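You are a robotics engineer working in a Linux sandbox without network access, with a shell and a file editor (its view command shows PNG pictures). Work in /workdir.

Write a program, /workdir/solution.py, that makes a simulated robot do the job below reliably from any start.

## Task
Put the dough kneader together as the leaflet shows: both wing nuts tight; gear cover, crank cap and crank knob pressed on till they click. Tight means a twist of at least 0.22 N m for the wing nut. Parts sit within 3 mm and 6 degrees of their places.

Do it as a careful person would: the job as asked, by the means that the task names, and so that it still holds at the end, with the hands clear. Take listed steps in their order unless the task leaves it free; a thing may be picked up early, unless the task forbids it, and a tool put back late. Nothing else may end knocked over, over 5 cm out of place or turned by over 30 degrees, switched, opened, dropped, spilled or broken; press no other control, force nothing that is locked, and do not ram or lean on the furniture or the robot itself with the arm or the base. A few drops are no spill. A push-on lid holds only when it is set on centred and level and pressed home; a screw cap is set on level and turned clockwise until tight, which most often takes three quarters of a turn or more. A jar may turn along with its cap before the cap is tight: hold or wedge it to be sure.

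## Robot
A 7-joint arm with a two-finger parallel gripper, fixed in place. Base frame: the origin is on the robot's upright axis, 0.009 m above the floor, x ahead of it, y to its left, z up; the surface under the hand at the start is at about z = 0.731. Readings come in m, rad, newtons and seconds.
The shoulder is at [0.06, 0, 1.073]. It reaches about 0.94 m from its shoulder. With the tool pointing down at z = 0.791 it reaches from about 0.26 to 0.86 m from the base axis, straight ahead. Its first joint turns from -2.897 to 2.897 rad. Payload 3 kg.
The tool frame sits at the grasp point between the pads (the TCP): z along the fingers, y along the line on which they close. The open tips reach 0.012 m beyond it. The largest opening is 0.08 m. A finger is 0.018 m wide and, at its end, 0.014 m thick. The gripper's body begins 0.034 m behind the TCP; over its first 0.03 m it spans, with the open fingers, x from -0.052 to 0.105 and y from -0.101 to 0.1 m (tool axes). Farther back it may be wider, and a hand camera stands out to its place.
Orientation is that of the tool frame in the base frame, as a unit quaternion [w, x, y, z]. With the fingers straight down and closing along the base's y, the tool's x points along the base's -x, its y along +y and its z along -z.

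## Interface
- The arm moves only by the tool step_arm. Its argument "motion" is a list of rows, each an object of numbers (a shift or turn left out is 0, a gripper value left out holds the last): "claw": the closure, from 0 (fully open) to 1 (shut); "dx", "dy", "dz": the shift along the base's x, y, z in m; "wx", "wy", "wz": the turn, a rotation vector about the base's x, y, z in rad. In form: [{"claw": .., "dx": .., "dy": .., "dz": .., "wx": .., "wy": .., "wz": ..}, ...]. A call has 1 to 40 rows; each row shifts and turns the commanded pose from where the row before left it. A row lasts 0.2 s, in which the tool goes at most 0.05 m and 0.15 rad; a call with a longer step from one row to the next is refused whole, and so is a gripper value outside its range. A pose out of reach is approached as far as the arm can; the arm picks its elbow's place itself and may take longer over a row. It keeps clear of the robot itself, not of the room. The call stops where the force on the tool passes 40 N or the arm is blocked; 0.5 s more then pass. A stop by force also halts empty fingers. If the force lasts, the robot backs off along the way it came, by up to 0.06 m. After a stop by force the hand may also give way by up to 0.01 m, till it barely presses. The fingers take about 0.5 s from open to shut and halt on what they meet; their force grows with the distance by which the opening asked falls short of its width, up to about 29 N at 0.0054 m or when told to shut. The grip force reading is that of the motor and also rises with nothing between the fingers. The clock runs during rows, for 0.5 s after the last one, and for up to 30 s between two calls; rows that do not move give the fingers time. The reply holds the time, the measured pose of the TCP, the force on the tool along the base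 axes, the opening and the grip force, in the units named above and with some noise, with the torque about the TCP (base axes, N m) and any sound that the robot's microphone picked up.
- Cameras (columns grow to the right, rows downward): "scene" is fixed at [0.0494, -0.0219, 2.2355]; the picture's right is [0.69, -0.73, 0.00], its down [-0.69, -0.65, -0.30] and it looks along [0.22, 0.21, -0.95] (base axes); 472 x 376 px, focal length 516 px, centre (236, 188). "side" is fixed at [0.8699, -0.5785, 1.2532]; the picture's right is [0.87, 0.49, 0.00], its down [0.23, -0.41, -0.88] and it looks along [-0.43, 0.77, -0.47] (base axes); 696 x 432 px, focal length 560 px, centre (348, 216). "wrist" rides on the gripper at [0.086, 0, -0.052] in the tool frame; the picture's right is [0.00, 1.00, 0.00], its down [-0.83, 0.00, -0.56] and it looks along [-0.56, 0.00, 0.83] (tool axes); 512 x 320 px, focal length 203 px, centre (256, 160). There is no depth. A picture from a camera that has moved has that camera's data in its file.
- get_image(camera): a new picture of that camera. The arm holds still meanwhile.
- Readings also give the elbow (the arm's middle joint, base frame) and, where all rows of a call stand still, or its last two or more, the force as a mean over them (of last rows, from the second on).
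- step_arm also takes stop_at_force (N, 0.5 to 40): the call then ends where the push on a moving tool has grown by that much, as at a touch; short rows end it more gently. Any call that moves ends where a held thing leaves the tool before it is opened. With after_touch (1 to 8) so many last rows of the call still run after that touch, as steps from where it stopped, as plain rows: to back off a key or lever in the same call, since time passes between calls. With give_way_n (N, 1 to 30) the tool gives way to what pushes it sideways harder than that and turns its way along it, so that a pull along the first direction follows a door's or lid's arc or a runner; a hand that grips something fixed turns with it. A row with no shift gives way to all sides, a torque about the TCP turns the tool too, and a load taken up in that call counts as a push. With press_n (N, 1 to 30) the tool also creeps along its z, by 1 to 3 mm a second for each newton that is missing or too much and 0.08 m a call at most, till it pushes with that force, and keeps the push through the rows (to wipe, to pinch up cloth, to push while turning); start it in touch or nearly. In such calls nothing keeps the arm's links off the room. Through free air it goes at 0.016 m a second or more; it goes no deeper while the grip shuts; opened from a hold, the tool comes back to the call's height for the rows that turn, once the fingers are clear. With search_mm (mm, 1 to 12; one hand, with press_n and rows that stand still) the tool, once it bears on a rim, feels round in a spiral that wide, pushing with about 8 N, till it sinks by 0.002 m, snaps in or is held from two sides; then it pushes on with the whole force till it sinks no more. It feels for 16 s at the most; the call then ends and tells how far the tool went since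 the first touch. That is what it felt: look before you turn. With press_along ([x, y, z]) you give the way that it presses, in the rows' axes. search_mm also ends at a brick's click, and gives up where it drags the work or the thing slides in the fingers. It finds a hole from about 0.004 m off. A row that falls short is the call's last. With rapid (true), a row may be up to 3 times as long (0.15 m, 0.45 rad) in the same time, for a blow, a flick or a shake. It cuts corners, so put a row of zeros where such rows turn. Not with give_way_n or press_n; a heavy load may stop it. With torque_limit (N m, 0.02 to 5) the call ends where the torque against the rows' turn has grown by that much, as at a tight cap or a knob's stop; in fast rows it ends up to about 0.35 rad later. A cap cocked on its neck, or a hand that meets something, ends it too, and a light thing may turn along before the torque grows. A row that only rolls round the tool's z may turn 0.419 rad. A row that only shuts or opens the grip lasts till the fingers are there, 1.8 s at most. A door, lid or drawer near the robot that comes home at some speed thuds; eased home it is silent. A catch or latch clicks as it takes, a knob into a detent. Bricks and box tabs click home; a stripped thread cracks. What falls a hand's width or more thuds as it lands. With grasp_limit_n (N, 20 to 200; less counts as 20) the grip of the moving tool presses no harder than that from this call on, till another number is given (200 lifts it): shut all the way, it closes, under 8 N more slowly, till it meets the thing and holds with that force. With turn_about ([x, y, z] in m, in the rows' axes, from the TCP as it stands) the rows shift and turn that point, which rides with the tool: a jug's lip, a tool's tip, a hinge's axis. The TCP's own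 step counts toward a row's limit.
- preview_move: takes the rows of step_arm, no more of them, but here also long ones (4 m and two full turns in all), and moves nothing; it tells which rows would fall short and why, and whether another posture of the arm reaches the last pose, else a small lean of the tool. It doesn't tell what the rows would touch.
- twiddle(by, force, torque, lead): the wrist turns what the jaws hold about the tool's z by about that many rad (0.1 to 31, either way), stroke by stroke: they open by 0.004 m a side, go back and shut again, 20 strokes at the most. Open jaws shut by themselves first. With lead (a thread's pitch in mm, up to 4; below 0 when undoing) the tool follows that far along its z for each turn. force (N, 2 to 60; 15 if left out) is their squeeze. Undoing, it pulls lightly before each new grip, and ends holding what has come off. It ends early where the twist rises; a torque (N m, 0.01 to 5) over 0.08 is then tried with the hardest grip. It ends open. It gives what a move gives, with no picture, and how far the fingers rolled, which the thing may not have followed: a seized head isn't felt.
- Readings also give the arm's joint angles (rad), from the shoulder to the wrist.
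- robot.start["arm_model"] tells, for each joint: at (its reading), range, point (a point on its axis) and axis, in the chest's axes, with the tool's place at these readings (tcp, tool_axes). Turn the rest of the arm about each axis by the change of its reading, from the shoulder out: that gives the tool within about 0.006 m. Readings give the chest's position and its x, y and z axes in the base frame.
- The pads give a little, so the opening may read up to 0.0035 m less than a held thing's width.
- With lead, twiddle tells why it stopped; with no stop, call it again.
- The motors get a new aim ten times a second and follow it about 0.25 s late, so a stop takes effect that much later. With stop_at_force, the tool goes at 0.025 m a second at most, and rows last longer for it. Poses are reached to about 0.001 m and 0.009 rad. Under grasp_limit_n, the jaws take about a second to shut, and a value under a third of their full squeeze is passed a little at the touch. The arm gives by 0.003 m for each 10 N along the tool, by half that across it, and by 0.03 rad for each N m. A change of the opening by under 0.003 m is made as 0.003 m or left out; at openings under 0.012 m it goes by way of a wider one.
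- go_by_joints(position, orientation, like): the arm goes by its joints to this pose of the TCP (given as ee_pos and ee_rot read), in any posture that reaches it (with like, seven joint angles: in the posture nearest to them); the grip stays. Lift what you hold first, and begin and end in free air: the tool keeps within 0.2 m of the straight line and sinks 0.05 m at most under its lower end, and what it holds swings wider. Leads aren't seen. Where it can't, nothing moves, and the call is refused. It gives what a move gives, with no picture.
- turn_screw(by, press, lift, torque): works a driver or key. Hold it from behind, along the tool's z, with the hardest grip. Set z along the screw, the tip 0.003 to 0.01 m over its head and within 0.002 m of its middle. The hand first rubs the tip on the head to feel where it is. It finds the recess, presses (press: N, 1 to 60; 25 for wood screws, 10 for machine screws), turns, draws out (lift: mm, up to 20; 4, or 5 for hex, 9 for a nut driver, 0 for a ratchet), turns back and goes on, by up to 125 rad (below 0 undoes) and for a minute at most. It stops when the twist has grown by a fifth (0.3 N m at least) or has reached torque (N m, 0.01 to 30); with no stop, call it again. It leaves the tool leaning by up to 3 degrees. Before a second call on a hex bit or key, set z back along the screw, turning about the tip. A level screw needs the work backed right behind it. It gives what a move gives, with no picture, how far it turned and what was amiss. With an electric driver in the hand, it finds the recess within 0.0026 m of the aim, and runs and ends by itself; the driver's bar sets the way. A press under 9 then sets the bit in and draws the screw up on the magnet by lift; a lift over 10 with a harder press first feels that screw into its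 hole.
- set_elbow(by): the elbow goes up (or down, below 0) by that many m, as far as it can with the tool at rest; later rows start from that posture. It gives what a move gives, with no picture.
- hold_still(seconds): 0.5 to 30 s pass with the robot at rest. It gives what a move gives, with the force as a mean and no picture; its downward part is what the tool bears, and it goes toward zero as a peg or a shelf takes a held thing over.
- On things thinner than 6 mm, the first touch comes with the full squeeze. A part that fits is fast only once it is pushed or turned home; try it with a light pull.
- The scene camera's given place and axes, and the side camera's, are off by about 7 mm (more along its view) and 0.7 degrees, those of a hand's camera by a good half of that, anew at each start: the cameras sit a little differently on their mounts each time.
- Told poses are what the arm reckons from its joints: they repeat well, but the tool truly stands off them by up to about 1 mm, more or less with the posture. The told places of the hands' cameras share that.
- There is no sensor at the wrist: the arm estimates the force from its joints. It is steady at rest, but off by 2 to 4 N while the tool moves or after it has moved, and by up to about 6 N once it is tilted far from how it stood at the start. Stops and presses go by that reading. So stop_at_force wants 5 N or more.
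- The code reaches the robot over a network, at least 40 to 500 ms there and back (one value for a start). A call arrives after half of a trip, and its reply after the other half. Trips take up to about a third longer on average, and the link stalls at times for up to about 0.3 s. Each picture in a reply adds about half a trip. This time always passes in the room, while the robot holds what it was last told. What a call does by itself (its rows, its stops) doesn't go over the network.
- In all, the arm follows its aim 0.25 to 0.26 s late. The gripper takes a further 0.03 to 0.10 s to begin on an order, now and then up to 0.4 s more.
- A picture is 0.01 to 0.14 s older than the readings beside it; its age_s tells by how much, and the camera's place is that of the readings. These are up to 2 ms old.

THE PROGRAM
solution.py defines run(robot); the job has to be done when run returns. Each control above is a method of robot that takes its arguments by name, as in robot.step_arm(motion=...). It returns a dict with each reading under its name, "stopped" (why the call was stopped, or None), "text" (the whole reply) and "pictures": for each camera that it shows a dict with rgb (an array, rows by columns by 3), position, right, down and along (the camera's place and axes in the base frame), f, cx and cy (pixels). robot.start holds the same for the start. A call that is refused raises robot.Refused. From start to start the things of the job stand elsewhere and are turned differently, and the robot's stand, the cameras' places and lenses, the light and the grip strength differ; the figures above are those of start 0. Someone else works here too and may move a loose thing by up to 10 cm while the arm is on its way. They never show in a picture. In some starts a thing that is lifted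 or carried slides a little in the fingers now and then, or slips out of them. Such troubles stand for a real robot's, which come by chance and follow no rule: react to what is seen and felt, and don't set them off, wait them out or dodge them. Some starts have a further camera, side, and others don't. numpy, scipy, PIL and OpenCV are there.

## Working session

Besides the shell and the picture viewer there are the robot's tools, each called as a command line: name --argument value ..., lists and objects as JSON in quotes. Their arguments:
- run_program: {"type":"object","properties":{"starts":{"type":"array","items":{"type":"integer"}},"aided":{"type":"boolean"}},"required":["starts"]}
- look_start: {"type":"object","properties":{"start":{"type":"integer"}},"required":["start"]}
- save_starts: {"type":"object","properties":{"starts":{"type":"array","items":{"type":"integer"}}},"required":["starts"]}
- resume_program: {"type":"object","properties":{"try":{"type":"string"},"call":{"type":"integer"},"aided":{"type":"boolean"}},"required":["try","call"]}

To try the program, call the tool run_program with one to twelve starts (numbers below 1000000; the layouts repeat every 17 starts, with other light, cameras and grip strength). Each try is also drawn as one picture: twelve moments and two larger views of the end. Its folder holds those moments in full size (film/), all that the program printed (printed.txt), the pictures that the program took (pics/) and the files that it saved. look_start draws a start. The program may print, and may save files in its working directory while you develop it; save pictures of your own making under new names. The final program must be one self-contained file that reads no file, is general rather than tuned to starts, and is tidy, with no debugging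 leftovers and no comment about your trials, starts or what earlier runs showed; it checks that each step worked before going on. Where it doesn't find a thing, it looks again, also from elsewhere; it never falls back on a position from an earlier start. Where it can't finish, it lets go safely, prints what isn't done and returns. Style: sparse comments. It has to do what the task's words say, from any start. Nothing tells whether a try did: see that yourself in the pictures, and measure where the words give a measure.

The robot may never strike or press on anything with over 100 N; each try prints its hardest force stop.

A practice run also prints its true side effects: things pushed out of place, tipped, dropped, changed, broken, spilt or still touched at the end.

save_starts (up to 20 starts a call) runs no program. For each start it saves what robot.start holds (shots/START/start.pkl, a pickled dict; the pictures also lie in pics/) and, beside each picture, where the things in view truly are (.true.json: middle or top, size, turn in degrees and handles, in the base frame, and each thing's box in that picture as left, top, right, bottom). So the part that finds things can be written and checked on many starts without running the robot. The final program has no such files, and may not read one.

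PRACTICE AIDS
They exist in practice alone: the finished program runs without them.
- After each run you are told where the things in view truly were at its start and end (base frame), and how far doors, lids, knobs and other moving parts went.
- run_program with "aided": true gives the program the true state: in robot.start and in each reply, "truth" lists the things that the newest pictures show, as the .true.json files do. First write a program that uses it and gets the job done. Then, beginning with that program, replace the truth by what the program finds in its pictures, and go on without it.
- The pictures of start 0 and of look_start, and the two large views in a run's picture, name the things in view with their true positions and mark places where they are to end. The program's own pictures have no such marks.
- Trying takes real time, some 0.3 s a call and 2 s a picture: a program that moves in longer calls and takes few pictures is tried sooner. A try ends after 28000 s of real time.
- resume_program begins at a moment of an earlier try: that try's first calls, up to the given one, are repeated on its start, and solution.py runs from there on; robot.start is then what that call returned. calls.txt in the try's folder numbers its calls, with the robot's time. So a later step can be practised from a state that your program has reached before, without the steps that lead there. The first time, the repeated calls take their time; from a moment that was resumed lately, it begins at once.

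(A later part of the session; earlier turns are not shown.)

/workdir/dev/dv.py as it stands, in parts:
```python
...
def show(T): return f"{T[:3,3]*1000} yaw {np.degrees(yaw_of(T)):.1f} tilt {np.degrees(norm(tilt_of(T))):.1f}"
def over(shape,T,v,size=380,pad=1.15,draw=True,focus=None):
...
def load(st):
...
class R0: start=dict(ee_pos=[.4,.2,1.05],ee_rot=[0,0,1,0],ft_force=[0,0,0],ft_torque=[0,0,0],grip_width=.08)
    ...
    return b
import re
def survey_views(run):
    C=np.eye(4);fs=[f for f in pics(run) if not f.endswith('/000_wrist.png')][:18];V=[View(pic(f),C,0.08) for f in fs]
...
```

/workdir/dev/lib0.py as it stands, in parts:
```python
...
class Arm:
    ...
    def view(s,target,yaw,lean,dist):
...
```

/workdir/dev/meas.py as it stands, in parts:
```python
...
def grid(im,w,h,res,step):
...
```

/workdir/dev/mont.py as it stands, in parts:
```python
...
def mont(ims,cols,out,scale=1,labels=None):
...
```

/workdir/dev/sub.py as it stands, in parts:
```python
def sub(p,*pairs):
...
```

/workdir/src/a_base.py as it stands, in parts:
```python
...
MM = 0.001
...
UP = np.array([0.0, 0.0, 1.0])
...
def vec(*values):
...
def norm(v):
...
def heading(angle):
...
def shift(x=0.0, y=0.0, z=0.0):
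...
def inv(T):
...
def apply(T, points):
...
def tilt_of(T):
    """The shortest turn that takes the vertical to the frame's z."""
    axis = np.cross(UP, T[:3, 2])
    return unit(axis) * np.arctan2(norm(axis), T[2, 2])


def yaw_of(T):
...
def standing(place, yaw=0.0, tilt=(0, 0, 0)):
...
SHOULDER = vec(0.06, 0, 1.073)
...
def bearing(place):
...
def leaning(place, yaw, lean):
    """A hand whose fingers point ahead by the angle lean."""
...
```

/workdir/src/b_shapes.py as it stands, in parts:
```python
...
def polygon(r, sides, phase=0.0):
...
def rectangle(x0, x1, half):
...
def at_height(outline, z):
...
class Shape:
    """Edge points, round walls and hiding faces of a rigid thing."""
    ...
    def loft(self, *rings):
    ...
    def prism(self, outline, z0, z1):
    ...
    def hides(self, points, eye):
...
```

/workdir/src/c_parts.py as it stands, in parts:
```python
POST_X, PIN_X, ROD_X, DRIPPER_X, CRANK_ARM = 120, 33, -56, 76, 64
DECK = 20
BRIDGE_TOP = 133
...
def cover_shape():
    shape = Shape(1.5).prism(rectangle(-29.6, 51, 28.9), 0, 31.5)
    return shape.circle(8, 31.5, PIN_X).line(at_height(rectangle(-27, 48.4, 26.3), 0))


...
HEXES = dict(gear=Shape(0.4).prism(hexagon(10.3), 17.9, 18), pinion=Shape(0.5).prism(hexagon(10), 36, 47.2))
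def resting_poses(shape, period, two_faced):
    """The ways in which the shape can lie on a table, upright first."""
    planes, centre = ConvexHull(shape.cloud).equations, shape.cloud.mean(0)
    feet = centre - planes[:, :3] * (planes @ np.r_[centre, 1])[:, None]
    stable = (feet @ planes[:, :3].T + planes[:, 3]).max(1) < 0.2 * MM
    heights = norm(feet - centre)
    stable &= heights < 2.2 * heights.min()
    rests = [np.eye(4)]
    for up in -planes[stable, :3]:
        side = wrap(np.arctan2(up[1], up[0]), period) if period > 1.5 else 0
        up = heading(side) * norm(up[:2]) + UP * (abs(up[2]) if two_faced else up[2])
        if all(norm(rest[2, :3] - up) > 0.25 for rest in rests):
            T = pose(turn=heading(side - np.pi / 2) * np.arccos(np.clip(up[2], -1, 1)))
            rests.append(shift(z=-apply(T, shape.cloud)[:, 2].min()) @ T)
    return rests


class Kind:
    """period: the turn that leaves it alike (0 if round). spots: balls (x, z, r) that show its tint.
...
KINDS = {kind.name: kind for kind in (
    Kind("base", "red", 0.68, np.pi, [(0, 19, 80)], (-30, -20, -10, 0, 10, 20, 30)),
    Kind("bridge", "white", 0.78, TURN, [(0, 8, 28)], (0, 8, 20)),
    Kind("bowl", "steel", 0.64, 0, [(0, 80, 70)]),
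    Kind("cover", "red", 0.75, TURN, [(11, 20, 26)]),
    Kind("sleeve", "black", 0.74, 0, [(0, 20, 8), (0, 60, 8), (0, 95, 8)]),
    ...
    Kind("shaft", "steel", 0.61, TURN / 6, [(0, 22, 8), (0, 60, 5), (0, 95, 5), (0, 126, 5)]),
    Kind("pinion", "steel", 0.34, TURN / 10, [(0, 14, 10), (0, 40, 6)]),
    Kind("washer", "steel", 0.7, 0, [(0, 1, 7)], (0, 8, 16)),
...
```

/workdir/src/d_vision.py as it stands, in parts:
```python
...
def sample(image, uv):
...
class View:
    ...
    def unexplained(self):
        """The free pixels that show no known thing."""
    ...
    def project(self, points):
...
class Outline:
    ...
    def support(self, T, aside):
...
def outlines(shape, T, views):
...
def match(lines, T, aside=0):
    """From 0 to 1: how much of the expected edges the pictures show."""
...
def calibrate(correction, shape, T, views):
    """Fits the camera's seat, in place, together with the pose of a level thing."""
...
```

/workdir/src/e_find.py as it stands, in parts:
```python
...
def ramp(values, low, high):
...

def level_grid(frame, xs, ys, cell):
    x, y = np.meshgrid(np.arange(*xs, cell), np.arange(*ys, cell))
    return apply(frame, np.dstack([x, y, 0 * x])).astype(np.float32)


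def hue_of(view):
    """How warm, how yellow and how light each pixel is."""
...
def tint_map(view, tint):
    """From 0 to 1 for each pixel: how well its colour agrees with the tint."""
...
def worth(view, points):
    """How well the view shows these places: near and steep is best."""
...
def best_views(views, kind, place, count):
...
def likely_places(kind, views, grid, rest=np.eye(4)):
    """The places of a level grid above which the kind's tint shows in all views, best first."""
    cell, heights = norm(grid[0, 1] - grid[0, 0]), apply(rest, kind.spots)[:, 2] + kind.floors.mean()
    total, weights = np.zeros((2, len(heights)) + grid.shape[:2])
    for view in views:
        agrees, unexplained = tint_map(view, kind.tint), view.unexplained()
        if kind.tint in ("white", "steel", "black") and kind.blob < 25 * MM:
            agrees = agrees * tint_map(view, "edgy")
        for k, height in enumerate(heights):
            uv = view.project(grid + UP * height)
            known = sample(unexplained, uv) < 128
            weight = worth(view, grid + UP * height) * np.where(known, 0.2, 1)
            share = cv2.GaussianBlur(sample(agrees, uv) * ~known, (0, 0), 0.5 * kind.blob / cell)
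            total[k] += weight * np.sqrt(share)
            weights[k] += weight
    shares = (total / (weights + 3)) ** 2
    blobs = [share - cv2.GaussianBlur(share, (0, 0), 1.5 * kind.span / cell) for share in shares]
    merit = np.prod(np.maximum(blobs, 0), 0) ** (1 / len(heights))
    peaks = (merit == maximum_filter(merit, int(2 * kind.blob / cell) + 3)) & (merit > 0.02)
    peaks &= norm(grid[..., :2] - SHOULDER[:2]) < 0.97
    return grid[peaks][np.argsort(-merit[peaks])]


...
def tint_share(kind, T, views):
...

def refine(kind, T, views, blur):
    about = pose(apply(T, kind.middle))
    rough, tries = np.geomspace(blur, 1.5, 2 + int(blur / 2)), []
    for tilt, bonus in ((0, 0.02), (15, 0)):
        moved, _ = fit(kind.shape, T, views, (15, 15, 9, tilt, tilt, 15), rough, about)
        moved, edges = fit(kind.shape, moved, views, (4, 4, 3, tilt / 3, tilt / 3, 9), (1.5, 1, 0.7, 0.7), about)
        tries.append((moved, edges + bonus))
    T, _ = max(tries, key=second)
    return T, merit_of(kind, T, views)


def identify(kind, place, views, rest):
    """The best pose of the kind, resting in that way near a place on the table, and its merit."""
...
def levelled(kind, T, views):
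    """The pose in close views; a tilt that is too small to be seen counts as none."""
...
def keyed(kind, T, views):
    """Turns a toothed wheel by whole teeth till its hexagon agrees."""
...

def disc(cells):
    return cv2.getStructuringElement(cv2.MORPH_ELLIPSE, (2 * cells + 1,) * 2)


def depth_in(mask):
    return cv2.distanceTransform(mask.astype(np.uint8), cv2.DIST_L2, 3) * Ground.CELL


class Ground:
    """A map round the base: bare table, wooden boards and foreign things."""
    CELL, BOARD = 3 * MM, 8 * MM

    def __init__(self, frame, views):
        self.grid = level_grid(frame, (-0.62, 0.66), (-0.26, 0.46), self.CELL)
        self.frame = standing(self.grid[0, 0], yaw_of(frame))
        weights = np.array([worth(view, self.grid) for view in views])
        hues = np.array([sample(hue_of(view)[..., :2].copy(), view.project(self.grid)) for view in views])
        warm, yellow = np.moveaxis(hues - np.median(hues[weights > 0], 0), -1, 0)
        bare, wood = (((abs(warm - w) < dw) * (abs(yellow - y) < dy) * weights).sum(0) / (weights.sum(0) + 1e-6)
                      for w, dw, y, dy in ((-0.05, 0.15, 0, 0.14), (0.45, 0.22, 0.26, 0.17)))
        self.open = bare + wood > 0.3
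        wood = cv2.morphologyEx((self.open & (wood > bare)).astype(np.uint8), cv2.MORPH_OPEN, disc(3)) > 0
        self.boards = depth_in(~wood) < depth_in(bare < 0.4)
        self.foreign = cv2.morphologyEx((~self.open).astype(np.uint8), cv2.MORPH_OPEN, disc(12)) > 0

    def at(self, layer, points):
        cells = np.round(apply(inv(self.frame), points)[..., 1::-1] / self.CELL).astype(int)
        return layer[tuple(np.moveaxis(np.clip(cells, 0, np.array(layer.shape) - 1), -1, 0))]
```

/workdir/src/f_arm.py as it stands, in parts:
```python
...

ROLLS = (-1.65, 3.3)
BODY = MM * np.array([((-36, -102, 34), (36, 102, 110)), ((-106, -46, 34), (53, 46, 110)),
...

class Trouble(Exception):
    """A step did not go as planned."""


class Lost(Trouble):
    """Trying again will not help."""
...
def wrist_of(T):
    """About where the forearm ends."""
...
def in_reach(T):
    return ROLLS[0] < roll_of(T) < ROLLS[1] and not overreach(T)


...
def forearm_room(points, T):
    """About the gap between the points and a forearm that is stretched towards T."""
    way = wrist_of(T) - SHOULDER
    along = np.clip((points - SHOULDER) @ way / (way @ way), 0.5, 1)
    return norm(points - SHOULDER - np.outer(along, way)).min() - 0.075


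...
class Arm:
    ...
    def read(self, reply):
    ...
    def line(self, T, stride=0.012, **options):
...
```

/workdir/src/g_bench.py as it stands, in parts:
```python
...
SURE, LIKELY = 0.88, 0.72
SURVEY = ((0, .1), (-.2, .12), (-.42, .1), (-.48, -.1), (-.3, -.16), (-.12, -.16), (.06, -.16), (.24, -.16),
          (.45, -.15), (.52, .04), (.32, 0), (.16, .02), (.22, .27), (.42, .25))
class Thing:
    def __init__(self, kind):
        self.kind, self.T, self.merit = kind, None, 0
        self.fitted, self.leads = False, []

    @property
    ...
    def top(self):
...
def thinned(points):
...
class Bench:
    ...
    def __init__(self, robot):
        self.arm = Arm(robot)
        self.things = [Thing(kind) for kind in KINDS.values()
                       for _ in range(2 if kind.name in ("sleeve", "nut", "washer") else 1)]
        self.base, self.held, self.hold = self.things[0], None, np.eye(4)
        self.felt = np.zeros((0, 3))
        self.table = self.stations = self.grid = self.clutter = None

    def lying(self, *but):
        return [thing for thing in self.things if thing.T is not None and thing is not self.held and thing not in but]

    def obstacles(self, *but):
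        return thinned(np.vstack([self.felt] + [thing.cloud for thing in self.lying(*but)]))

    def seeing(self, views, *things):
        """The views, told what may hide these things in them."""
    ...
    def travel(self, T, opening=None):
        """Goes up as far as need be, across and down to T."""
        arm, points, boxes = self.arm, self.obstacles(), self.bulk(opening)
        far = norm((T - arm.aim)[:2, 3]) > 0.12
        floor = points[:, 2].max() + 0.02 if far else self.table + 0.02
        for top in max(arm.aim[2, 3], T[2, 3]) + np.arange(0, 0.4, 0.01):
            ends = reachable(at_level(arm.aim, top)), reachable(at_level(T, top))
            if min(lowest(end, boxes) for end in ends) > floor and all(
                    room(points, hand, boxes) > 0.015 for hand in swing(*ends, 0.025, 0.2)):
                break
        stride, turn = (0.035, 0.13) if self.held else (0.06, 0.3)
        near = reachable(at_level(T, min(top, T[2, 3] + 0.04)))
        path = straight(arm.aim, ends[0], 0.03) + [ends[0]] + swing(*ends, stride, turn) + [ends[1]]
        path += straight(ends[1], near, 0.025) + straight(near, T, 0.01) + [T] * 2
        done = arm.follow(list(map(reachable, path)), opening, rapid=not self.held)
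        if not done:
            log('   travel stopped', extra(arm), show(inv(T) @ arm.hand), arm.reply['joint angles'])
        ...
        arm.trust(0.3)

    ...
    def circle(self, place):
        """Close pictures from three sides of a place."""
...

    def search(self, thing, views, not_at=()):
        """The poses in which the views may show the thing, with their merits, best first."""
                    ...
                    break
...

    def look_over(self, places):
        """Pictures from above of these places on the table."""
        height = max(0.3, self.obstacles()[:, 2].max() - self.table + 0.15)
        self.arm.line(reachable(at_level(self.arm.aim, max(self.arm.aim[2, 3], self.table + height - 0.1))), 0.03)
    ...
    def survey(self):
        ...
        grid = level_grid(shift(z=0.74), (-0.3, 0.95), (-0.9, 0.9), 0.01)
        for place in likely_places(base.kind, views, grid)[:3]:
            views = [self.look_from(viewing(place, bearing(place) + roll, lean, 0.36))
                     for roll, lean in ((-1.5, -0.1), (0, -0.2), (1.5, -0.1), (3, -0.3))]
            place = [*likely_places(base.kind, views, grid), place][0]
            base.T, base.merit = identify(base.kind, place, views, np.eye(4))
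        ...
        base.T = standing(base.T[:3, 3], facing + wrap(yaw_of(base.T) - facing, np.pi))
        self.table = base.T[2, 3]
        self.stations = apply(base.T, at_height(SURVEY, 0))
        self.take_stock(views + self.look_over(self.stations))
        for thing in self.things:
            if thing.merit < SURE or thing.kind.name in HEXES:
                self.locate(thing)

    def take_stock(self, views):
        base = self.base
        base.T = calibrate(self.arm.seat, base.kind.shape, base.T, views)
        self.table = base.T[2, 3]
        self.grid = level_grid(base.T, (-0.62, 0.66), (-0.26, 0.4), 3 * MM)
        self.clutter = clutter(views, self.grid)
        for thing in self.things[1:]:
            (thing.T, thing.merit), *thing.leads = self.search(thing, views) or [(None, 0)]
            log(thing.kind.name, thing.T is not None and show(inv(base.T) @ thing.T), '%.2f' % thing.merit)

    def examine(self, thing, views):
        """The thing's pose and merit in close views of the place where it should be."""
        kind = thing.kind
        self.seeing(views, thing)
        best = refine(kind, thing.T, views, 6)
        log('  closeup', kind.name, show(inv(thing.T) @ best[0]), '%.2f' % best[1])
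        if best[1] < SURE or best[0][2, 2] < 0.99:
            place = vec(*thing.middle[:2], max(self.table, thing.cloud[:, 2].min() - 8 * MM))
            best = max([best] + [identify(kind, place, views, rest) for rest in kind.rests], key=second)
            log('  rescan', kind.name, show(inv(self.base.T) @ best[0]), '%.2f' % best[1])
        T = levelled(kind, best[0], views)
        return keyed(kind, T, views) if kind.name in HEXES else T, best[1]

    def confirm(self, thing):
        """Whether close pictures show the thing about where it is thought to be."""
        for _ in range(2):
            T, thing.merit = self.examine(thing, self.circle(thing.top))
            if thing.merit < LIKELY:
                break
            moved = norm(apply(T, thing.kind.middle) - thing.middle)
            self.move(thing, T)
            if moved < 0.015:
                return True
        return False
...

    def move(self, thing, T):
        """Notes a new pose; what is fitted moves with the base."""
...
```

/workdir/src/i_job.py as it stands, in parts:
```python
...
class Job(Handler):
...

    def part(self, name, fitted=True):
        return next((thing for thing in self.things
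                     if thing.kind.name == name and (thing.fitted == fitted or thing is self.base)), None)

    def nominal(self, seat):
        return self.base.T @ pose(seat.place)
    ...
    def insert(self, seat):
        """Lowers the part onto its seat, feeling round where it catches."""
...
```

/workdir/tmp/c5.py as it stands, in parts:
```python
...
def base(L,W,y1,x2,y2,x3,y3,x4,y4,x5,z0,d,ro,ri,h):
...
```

View /workdir/tmp/a.png

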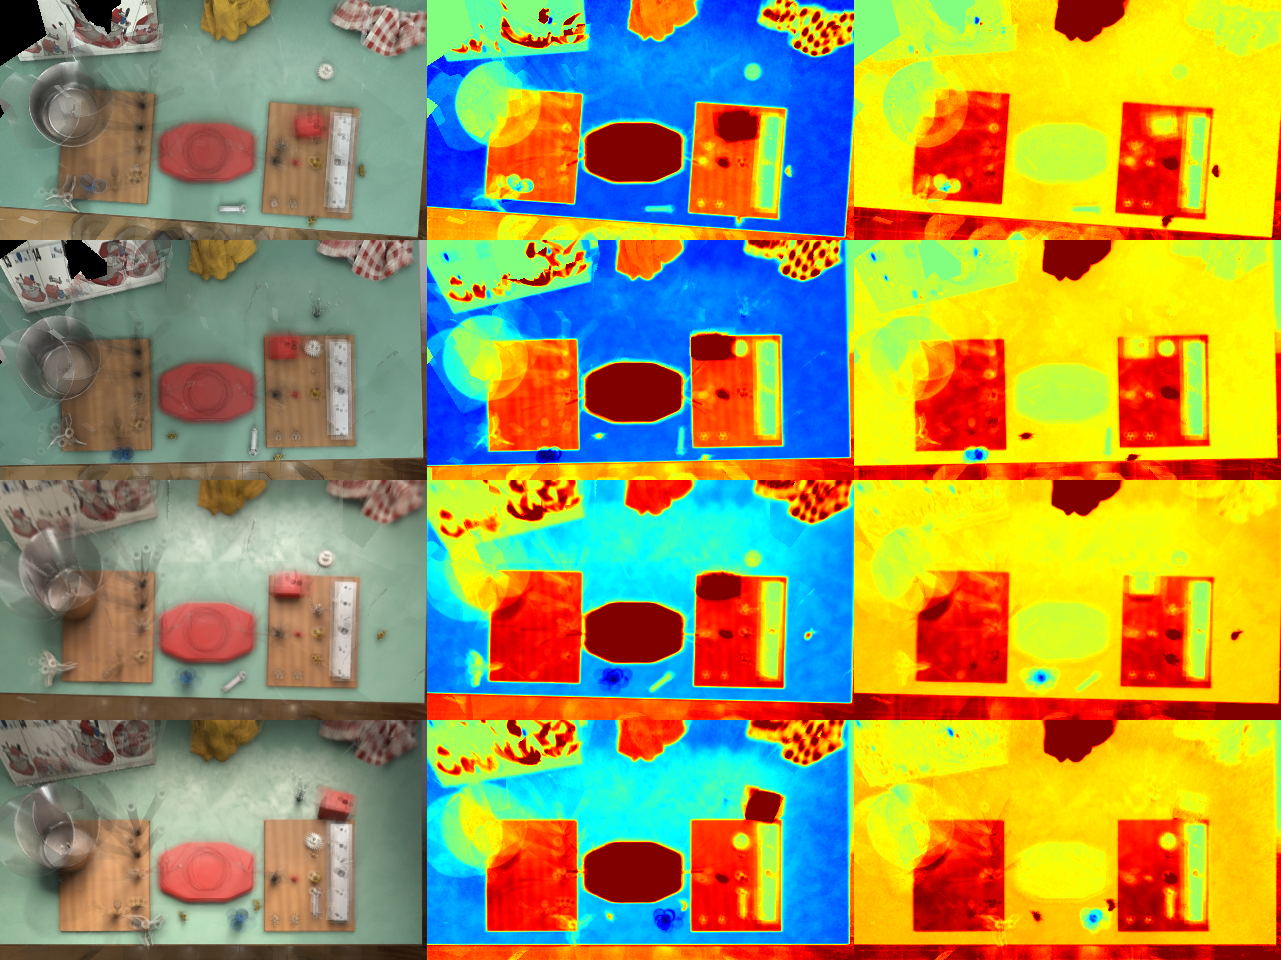

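```bash
cd /workdir && python3 - <<'E'
s=open('src/e_find.py').read()
i=s.index('def disc(')
s=s[:i]+'''def depth_in(mask):
    return cv2.distanceTransform(mask.astype(np.uint8), cv2.DIST_L2, 3) * Ground.CELL


def opened(mask, r):
    """The mask without what is narrower than a disc of radius r."""
    return mask & (depth_in(depth_in(mask) < r) < 1.4 * r)


class Ground:
    """A map round the base: bare table, wooden boards and foreign things such as the leaflet."""
    CELL, BOARD = 3 * MM, 8 * MM

    def __init__(self, frame):
        self.grid = level_grid(frame, (-0.62, 0.66), (-0.26, 0.46), self.CELL)
        self.frame = standing(self.grid[0, 0], yaw_of(frame))
        self.behind = apply(inv(frame), self.grid)[..., 1] > 0
        self.clear = self.boards = self.foreign = np.zeros_like(self.behind)
        self.fence = np.zeros((0, 3))

    def chart(self, views):
        uvs = [view.project(self.grid) for view in views]
        weights = np.array([worth(view, self.grid) for view in views])
        seen = weights.any(0)
        weights *= [sample(view.unexplained(), uv) == 255 for view, uv in zip(views, uvs)]
        weights /= weights.sum(0) + 1e-6
        hues = np.array([sample(hue_of(view), uv)[..., :2] for view, uv in zip(views, uvs)])
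        means = (hues * weights[..., None]).sum(0)[weights.any(0)]
        warm, yellow = np.moveaxis(hues - np.median(means[means[:, 0] < np.quantile(means[:, 0], 0.4)], 0), -1, 0)
        bare = (weights * ((abs(warm - yellow) < 0.19) & (abs(warm) < 0.19))).sum(0)
        wood = (weights * ((abs(warm - 0.48) < 0.22) & (abs(yellow - 0.26) < 0.16))).sum(0)
        self.foreign = opened((bare + wood < 0.3) & (weights.any(0) | ~seen), 0.025) & self.behind
        self.boards = depth_in(~opened(wood > 0.4, 0.01)) < depth_in(~opened(bare > 0.4, 0.006))
        self.clear = (bare > 0.75) | (wood > 0.75)
        heights = np.minimum(3 * depth_in(self.foreign), 0.25)
        rim = self.foreign & (heights < 0.25)
        self.fence = (self.grid + heights[..., None] * UP)[::2, ::4][rim[::2, ::4]]

    def at(self, layer, points):
        cells = np.round(apply(inv(self.frame), points)[..., 1::-1] / self.CELL).astype(int)
        return layer[tuple(np.moveaxis(np.clip(cells, 0, np.array(layer.shape) - 1), -1, 0))]

    def floor(self, points):
        return self.frame[2, 3] + self.BOARD * self.at(self.boards, points)
'''
open('src/e_find.py','w').write(s)
E
cat > tmp/g1.py <<'E'
exec(open('/workdir/dev/dv.py').read())
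ims=[]
for st in (0,1,2,3,5,6,7,8,11,12,13,15):
    V,T,C=survey_views(f'023_start{st}');g=Ground(T);b=Job(R0);b.base.T=T;b.table=T[2,3];b.grid=g.grid
    for t in b.things[1:4]: t.T=b.search(t,V)[0][0]
    g.chart(b.seeing(V))
    im=np.zeros(g.clear.shape+(3,),np.uint8);im[g.clear]=(60,160,60);im[g.boards]//=2;im[g.boards]+=np.uint8((10,40,110));im[g.foreign,0]=255
    ims.append(im[::-1]);print(len(g.fence))
mont(ims,3,'/workdir/tmp/a.png',1,(0,1,2,3,5,6,7,8,11,12,13,15))
E
time python3 tmp/g1.py
```

```text
1415
1428
1349
1388
1487
1358
1407
1350
1357
1643
1388
1755
real	0m57.125s
user	0m55.773s
sys	0m0.823s
```

View /workdir/tmp/a.png

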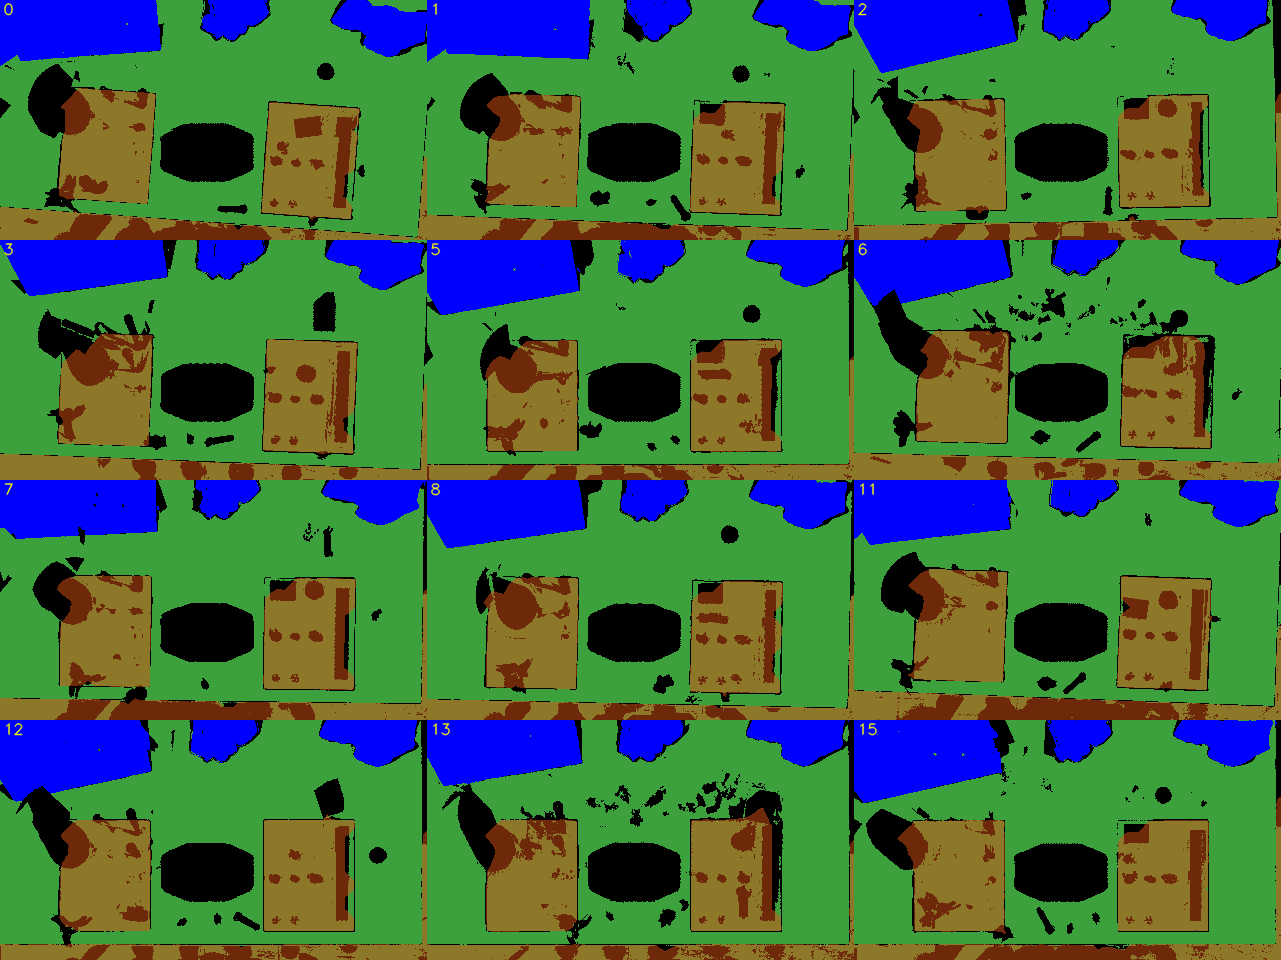

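```bash
cd /workdir && python3 - <<'E'
import sys;sys.path.insert(0,'dev')
from sub import sub
sub('src/a_base.py',('''    axis = np.cross(UP, T[:3, 2])
''','''    axis = np.cross(UP, T[:3, 2]) + (1e-9, 0, 0)
'''))
sub('src/c_parts.py',('''    shape = Shape(1.5).prism(rectangle(-29.6, 51, 28.9), 0, 31.5)
    return shape.circle(8, 31.5, PIN_X).line(at_height(rectangle(-27, 48.4, 26.3), 0))
''','''    inner, outer = rectangle(-27, 48.4, 26.3), rectangle(-29.6, 51, 28.9)
    shape = Shape(1.5).loft(at_height(inner, 29), at_height(inner, 0), at_height(outer, 0), at_height(outer, 31.5))
    return shape.circle(8, 31.5, PIN_X).circle(8, 29, PIN_X)
'''),('2.2 * heights.min()','3.2 * heights.min()'),('Kind("pinion", "steel", 0.34','Kind("pinion", "steel", 0.45'))
sub('src/e_find.py',('''        self.clear = self.boards = self.foreign = np.zeros_like(self.behind)
''','''        self.mess = self.boards = self.foreign = np.zeros_like(self.behind)
'''),('0.025) & self.behind','0.03) & self.behind'),
('''        self.boards = depth_in(~opened(wood > 0.4, 0.01)) < depth_in(~opened(bare > 0.4, 0.006))
        self.clear = (bare > 0.75) | (wood > 0.75)
''','''        table = opened(bare > 0.4, 0.006)
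        inside = np.cumsum(table, 0) > 0
        self.boards = depth_in(~opened(wood > 0.4, 0.01)) < depth_in(table)
        edges = sum(weight * sample(tint_map(view, "edgy"), uv) for view, uv, weight in zip(views, uvs, weights))
        self.mess = edges + ramp(bare + wood, 0.8, 0.2) + 3 * (self.foreign | ~inside) + 0.15 * self.boards
'''),
('''def refine(kind''','''def evidence(kind, T, views):
    """Grows with every edge that the pose explains and shrinks with every one that it makes up."""
    return sum(np.dot(line.support(T, 0), (1, -0.3)) for line in outlines(kind.shape, T, views))


def refine(kind'''))
sub('src/f_arm.py',('ROLLS = (-1.65, 3.3)','ROLLS = (-1.85, 3.45)\nSTROKE = (3.3, -1.65)'),
('''    """About the gap between the points and a forearm that is stretched towards T."""
    way = wrist_of(T) - SHOULDER
    along = np.clip((points - SHOULDER) @ way / (way @ way), 0.5, 1)
    return norm(points - SHOULDER - np.outer(along, way)).min() - 0.075
''','''    """About the gap between the points and the forearm, which bulges to the left near the wrist."""
    wrist = wrist_of(T)
    span = norm(wrist - SHOULDER)
    bend = np.arccos(np.clip((0.393 ** 2 + span ** 2 - 0.327 ** 2) / (2 * 0.393 * span), -1, 1))
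    pitch = np.arcsin((SHOULDER - wrist)[2] / span) + bend - 0.21
    balls = apply(leaning(wrist, bearing(wrist), -pitch), at_height(FOREARM[:, :2], 0))
    return (norm(points[points[:, 2] > balls[:, 2].min() - 0.08, None] - balls) - FOREARM[:, 2]).min(initial=0.02)
'''),
('''

class Trouble''','''FOREARM = MM * np.array([(0, 0, 55), (0, 85, 48), (-50, 80, 45), (-100, 70, 45), (-150, 50, 50), (-200, 25, 55),
                         (-270, 0, 60)])


class Trouble'''))
s=open('src/i_job.py').read()
s=s.replace('ROLLS[0]','STROKE[1]').replace('ROLLS[1]','STROKE[0]');open('src/i_job.py','w').write(s)
sub('src/g_bench.py',('''def level_grid(frame, xs, ys, cell):
    x, y = np.meshgrid(np.arange(*xs, cell), np.arange(*ys, cell))
    return apply(frame, np.dstack([x, y, 0 * x])).astype(np.float32)


''',''),
('''        self.fitted, self.leads = False, []
''','''        self.fitted = self.fallen = False
        self.leads, self.not_at = [], []
'''),
('self.table = self.stations = self.grid = self.clutter = None','self.table = self.stations = self.ground = None'),
('''    def lying(self''','''    def part(self, name, fitted=True):
        return next((thing for thing in self.things
                     if thing.kind.name == name and (thing.fitted == fitted or thing is self.base)), None)

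    def lying(self'''),
('''        return thinned(np.vstack([self.felt] + [thing.cloud for thing in self.lying(*but)]))
''','''        return thinned(np.vstack([self.felt, self.ground.fence] + [thing.cloud for thing in self.lying(*but)]))

    def skyline(self):
        return max(thing.top[2] for thing in self.lying())
'''),
('floor = points[:, 2].max() + 0.02 if far else self.table + 0.02','floor = 0.02 + (self.skyline() if far else self.table)'),
('self.obstacles()[:, 2].max() - self.table','self.skyline() - self.table'),
)
s=open('src/g_bench.py').read()
a=s.index('    def search(');b=s.index('    def look_over(')
s=s[:a]+'''    def plausible(self, thing, T):
        """Whether the thing can lie at T: on something, and not inside another thing."""
        cloud, middle = apply(T, thing.kind.shape.cloud[::3]), apply(T, thing.kind.middle)
        buried = max((other.kind.shape.hides(apply(inv(other.T), cloud), apply(inv(other.T), middle + UP)).mean()
                      for other in self.lying(thing)), default=0)
        highest = 0.2 if thing.fallen and norm((middle - self.base.middle)[:2]) < 0.15 else 0.026
        return (-8 * MM < cloud[:, 2].min() - self.table < highest and buried < 0.9
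                and not self.ground.at(self.ground.foreign, middle))

    def places(self, thing, views, rest):
        """Where the thing's tint shows: on the table, the base or, after a fall, the bridge."""
        grids, bridge = [self.ground.grid], self.part("bridge")
        if thing.fallen:
            grids += [level_grid(self.base.T @ shift(z=z * MM), (-0.15, 0.15), (-half, half), Ground.CELL)
                      for z, half in [(DECK, 0.09)] + [(BRIDGE_TOP, 0.04)] * bool(bridge)]
        places, merits = map(np.concatenate, zip(*[likely_places(thing.kind, views, grid, rest) for grid in grids]))
        return [place for place in places[np.argsort(-merits)] if not self.ground.at(self.ground.foreign, place)
                and all(norm((place - other)[:2]) > 0.02 for other in thing.not_at)]

    def search(self, thing, views):
        """The poses in which the views may show the thing, with their merits, best first."""
        kind, leads = thing.kind, []
        self.seeing(views, thing)
        for rests, tries in ((kind.rests[:1], 30), (kind.rests[1:], 5)):
            for place in self.places(thing, views, rests[0])[:tries] if rests else []:
                if leads and leads[0][1] > SURE:
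                    break
                T, merit = max((identify(kind, place, views, rest) for rest in rests), key=second)
                if merit > 0.5 and self.plausible(thing, T):
                    leads = sorted(leads + [(T, merit)], key=second, reverse=True)
        return leads[:3]

'''+s[b:]
a=s.index('        self.table = base.T[2, 3]\n        self.stations');b=s.index('    def move(')
s=s[:a]+'''        self.table = base.T[2, 3]
        self.stations = apply(base.T, at_height(SURVEY, 0))
        self.take_stock(views + self.look_over(self.stations))
        for thing in self.things:
            if thing.merit < SURE:
                with contextlib.suppress(Trouble):
                    self.locate(thing)

    def take_stock(self, views):
        base = self.base
        base.T = calibrate(self.arm.seat, base.kind.shape, base.T, views)
        self.table, self.ground = base.T[2, 3], Ground(base.T)
        for thing in self.things[1:]:
            (thing.T, thing.merit), *thing.leads = self.search(thing, views) or [(None, 0)]
            log(thing.kind.name, thing.T is not None and show(inv(base.T) @ thing.T), '%.2f' % thing.merit)
            if thing.kind.name == "cover":
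                self.ground.chart(self.seeing(views))

    def examine(self, thing, views):
        """The thing's pose and merit in close views of the place where it should be."""
        kind = thing.kind
        self.seeing(views, thing)
        T, merit = refine(kind, thing.T, views, 6)
        log('  closeup', kind.name, show(inv(thing.T) @ T), '%.2f' % merit)
        if merit < SURE or T[2, 2] < 0.99 or thing.fallen:
            place = vec(*thing.middle[:2], max(self.table, thing.cloud[:, 2].min() - 8 * MM))
            tries = [(T, merit)] + [identify(kind, place, views, rest) for rest in kind.rests]
            enough = min(max(tries, key=second)[1], 0.8)
            T, merit = max(tries, key=lambda found: (found[1] >= enough, evidence(kind, found[0], views)))
            log('  rescan', kind.name, show(inv(self.base.T) @ T), '%.2f' % merit, np.array([m for _, m in tries]))
        T = levelled(kind, T, views)
        return keyed(kind, T, views) if kind.name in HEXES else T, merit

    def confirm(self, thing):
        """Whether close pictures show the thing about where it is thought to be."""
        for _ in range(2):
            T, thing.merit = self.examine(thing, self.circle(thing.top))
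            if thing.merit < LIKELY or not self.plausible(thing, T):
                break
            moved = norm(apply(T, thing.kind.middle) - thing.middle)
            self.move(thing, T)
            if moved < 0.015:
                return True
        return False

    def locate(self, thing):
        """Looks closely at a thing, and further and further round if it has gone."""
        rounds = [self.stations + 0.02 * k * heading(2 * k) for k in (1, 2, 3)]
        leads, thing.leads = thing.leads, []
        if thing.T is not None:
            leads = [(thing.T, thing.merit)] + leads
            rounds.insert(0, at_height(thing.middle[:2] + polygon(0.09, 4, bearing(thing.middle)), self.table))
        while leads or rounds:
            if leads:
                self.move(thing, leads.pop(0)[0])
                if self.confirm(thing):
                    return
                thing.not_at += [thing.middle] * (len(rounds) < 3)
            else:
                leads = self.search(thing, self.look_over(rounds.pop(0)))
                log('  searched', thing.kind.name, [(show(inv(self.base.T) @ T), '%.2f' % m) for T, m in leads])
        thing.not_at = []
        raise Lost(f"the {thing.kind.name} is nowhere to be seen")

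'''+s[b:]
s=s.replace('for place in likely_places(base.kind, views, grid)[:3]','for place in likely_places(base.kind, views, grid)[0][:3]').replace('[*likely_places(base.kind, views, grid), place]','[*likely_places(base.kind, views, grid)[0], place]')
open('src/g_bench.py','w').write(s)
sub('src/e_find.py',('return grid[peaks][np.argsort(-merit[peaks])]','order = np.argsort(-merit[peaks])\n    return grid[peaks][order], merit[peaks][order]'),('shows in all views, best first."""','shows in all views, best first, and how well."""'))
sub('src/a_base.py',('import re\n','import contextlib\nimport re\n'))
sub('src/i_job.py',('''    def part(self, name, fitted=True):
        return next((thing for thing in self.things
                     if thing.kind.name == name and (thing.fitted == fitted or thing is self.base)), None)

''',''))
E
cat > tmp/g3.py <<'E'
exec(open('/workdir/dev/dv.py').read())
log=lambda *a:0
if len(sys.argv)<2:
    for k in KINDS.values(): print(k.name,[int(np.degrees(np.arccos(r[2,2].clip(-1,1)))) for r in k.rests])
    sys.exit()
for st in eval(sys.argv[1]):
    t0=time.time();V,T,C=survey_views(f'023_start{st}');b=Job(R0);b.base.T=T;b.arm.seat=C;b.stations=apply(T,at_height(SURVEY,0));b.take_stock(V)
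    pickle.dump(dict(seat=C,d=dict(table=b.table,stations=b.stations),ground=vars(b.ground),things=[{k:v for k,v in vars(t).items() if k!='kind'} for t in b.things]),open(f'/workdir/tmp/stock{st}.pkl','wb'))
    print(st,'%.0fs'%(time.time()-t0),'; '.join(f"{t.kind.name} "+('NONE' if t.T is None else f"{t.merit:.2f} {(apply(inv(T),t.T[:3,3])*1000).astype(int)} {np.degrees(norm(tilt_of(t.T))):.0f}") for t in b.things[1:] if t.merit<.88 or t.kind.name in('pinion','gear','cover') or t.T[2,2]<.9),flush=True)
E
python3 tmp/g3.py; (python3 tmp/g3.py 0,1,2,3,5,6 > tmp/l1 2>&1 & python3 tmp/g3.py 7,8,11,12,13,15 > tmp/l2 2>&1; wait); cat tmp/l1 tmp/l2
```

```text
base [0, 97, 123, 180]
bridge [0, 172, 140, 140, 159, 159]
bowl [0, 79, 180]
cover [0, 89, 89, 180, 89, 89]
sleeve [0, 89]
dripper [0, 88, 52, 180]
blade [0, 146, 123, 147, 90, 180]
crank [0, 100, 100, 167, 162]
gear [0, 180]
knob [0, 80, 180]
bush [0, 66, 89, 180]
cap [0, 89, 130, 180]
nut [0, 126, 126, 110, 110, 91, 91, 180]
rod [0, 85]
shaft [0, 92]
pinion [0, 101]
washer [0]
0 94s cover 1.08 [289  73   7] 0; gear 1.01 [353 238   0] 0; nut 0.83 [455 -56  13] 133; rod 0.84 [-273  -97    8] 0; pinion 0.81 [219  15   7] 0
1 53s cover 1.07 [222 111   7] 0; gear 1.11 [318 232   0] 0; rod 0.80 [-270 -109    8] 0; pinion 0.83 [274  47   8] 0
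2 23s cover 1.06 [213 125   7] 0; gear 1.18 [314 127   7] 0; pinion 0.93 [327 232   0] 0
3 47s cover 1.09 [351 217   0] 0; gear 1.22 [293  53   8] 0; pinion 0.87 [ 340 -188    0] 0
5 23s cover 1.07 [214 114   7] 0; gear 0.91 [350 230   0] 0; pinion 0.88 [332 -98   7] 0
6 53s cover 0.96 [228 129   8] 0; gear 0.59 [436  -6  -2] 0; pinion 0.77 [328  57   7] 0
7 26s cover 1.09 [216 122   7] 0; gear 1.19 [317 120   8] 0; pinion 0.95 [298 275   0] 0
8 46s cover 1.08 [217 112   8] 0; gear 0.98 [285 289   0] 0; rod 0.80 [-271 -116    8] 0; pinion 0.73 [ 164 -198    0] 0
11 85s cover 1.03 [232  70   7] 0; gear 1.13 [318  95   7] 0; nut 0.82 [453  41   1] 17; rod 0.74 [-270  -95    8] 0; pinion 0.74 [ 308 -157    7] 0
12 50s cover 1.05 [362 226  -1] 0; gear 1.07 [506  50   0] 0; pinion 0.85 [258  44   7] 0; washer 1.12 [642 -44   0] 45
13 74s cover 0.96 [363 181   3] 7; gear 0.91 [315  86   7] 0; nut 0.92 [157 -96   7] 88; rod 0.84 [-270 -125    8] 0; pinion 0.75 [275 219   0] 0
15 37s cover 1.04 [213 114   7] 0; gear 1.09 [306 229   0] 0; pinion 0.74 [193  37   7] 0
```

```bash
cd /workdir && cat >> dev/dv.py <<'E'
def restore(d,b=None):
    b=b or Job(R0);b.arm.seat[:]=d['seat'];vars(b).update(d['d'])
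    if 'ground' in d: b.ground=Ground(np.eye(4));vars(b.ground).update(d['ground'])
    for t,v in zip(b.things,d['things']): vars(t).update(v)
    return b
def stock(st): return restore(pickle.load(open(f'/workdir/tmp/stock{st}.pkl','rb')))
def state(run,tag,first=None): return restore(pickle.load(open(f'/workdir/runs/{run}/state_{tag}.pkl','rb')),restore(pickle.load(open(f'/workdir/runs/{first or run}/state_survey.pkl','rb'))))
def rel(b,T): return show(inv(b.base.T)@T)
E
cat > tmp/g4.py <<'E'
exec(open('/workdir/dev/dv.py').read())
b=stock(6);V,T,C=survey_views('023_start6');t=b.part('gear',False);b.seeing(V,t)
P=b.places(t,V,np.eye(4));print((apply(inv(T),np.array(P))*1000).astype(int)[:40,:2].tolist())
X,m=identify(t.kind,apply(T,vec(.353,.218,0)),V,np.eye(4));print(rel(b,X),m)
vs=best_views(V,t.kind,X[:3,3],4);print(tint_share(t.kind,X,vs),[match(outlines(t.kind.shape,X,[v])) for v in vs])
ims=[over(t.kind.shape,X,v,250,2,False) for v in vs]
b=stock(12);V,T,C=survey_views('023_start12')
for t in b.things[-2:]: print(rel(b,t.T),t.merit)
b.seeing(V,t);vs=best_views(V,t.kind,t.middle,4);print([len(l.points) for l in outlines(t.kind.shape,t.T,vs)]);ims+=[over(t.kind.shape,t.T,v,250,4) for v in vs]
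P=b.places(t,V,np.eye(4));print((apply(inv(T),np.array(P))*1000).astype(int)[:40,:2].tolist())
mont(ims,4,'/workdir/tmp/a.png')
E
python3 tmp/g4.py
```

```text
[[346, 214], [-283, 309], [19, 331], [-160, 333], [-259, 180], [307, 166], [190, 166], [442, 160], [-157, 174], [409, 163], [-145, 36], [256, -211], [-154, 3], [-148, 135], [241, 184], [-151, 96], [202, 223], [-310, -197], [448, -1], [181, 94], [-163, -143], [427, -205], [169, -196], [22, -193], [133, 337], [-85, 78], [-1, 94], [-157, -92], [-106, -191], [67, 88], [112, -232], [-409, -185], [-34, 264], [178, -94], [-196, -191], [229, 271], [445, -151], [178, -34], [94, 253], [190, -154]]
[343.66 212.77  12.85] yaw 39.4 tilt 33.7 0.4636586892351394Traceback (most recent call last):
  File "/workdir/tmp/g4.py", line 5, in <module>
    vs=best_views(V,t.kind,X[:3,3],4);print(tint_share(t.kind,X,vs),[match(outlines(t.kind.shape,X,[v])) for v in vs])
                                                                     ~~~~~^^^^^^^^^^^^^^^^^^^^^^^^^^^^^^
TypeError: match() missing 1 required positional argument: 'T'
```

View /workdir/tmp/a.png

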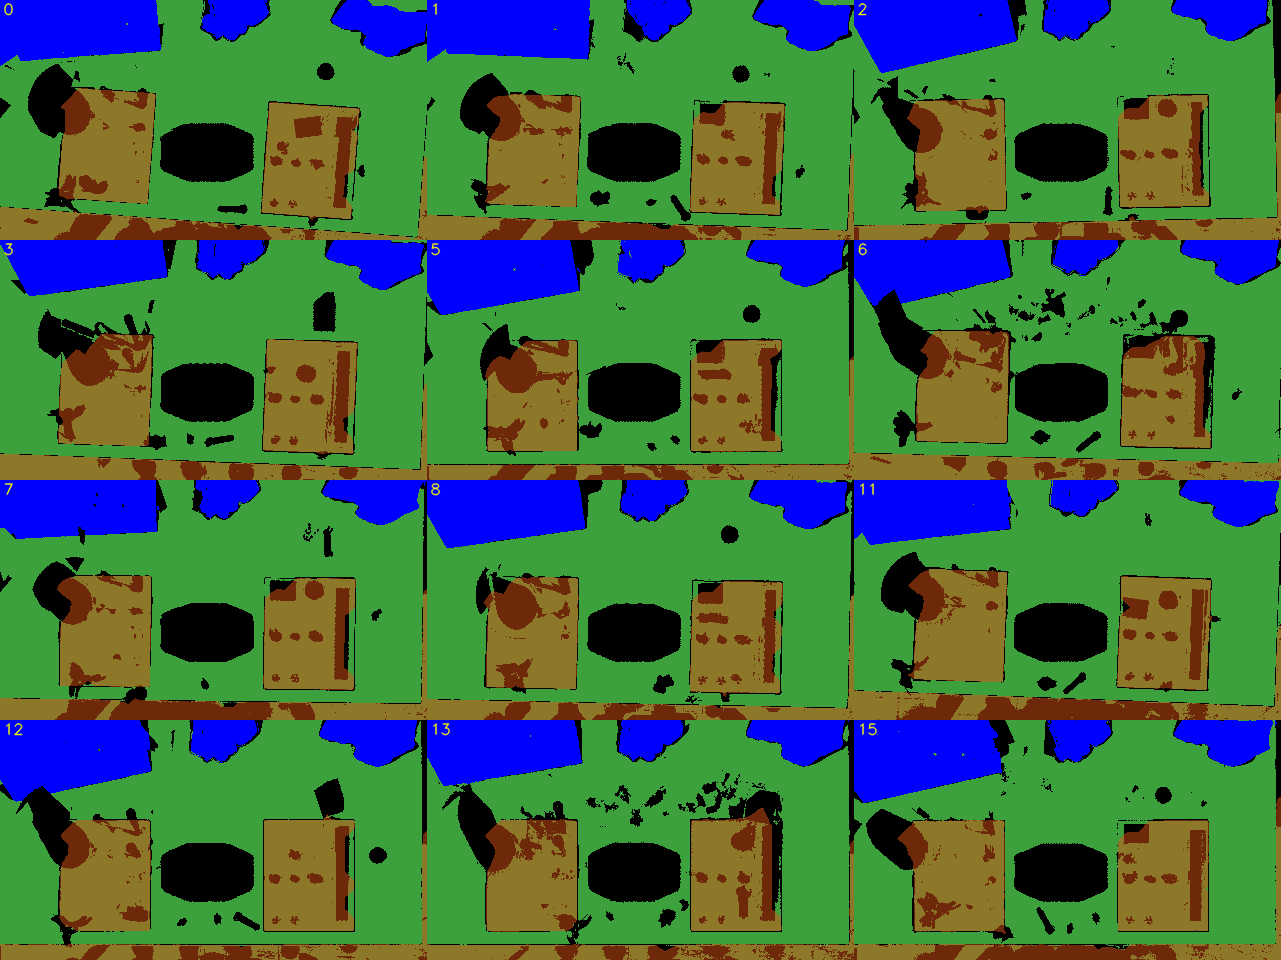

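```bash
cd /workdir && sed -i 's/X,\[v\])) for v in vs/X,[v]),X) for v in vs/; s/\[:40,:2\]/[:14,:2]/' tmp/g4.py && python3 tmp/g4.py
```

```text
[[346, 214], [-283, 309], [19, 331], [-160, 333], [-259, 180], [307, 166], [190, 166], [442, 160], [-157, 174], [409, 163], [-145, 36], [256, -211], [-154, 3], [-148, 135]]
[343.66 212.77  12.85] yaw 39.4 tilt 33.7 0.4636586892351394
0.9118325833491642 [np.float64(0.29938628250988547), np.float64(0.2855141736047526), np.float64(0.33553107074976496), np.float64(0.28209037778369983)]
[ 204.84 -140.17   15.36] yaw 35.8 tilt 0.0 1.0415734618896277
[642.03 -44.56   0.53] yaw 36.1 tilt 44.6 1.119332015452691
[176, 179, 180, 179]
[[172, 154], [205, 154], [256, 154], [226, 154], [340, 157], [292, 154], [166, 118], [-247, 156], [-172, 294], [-166, 150], [166, 73], [334, 187], [436, 154], [-199, 156]]
```

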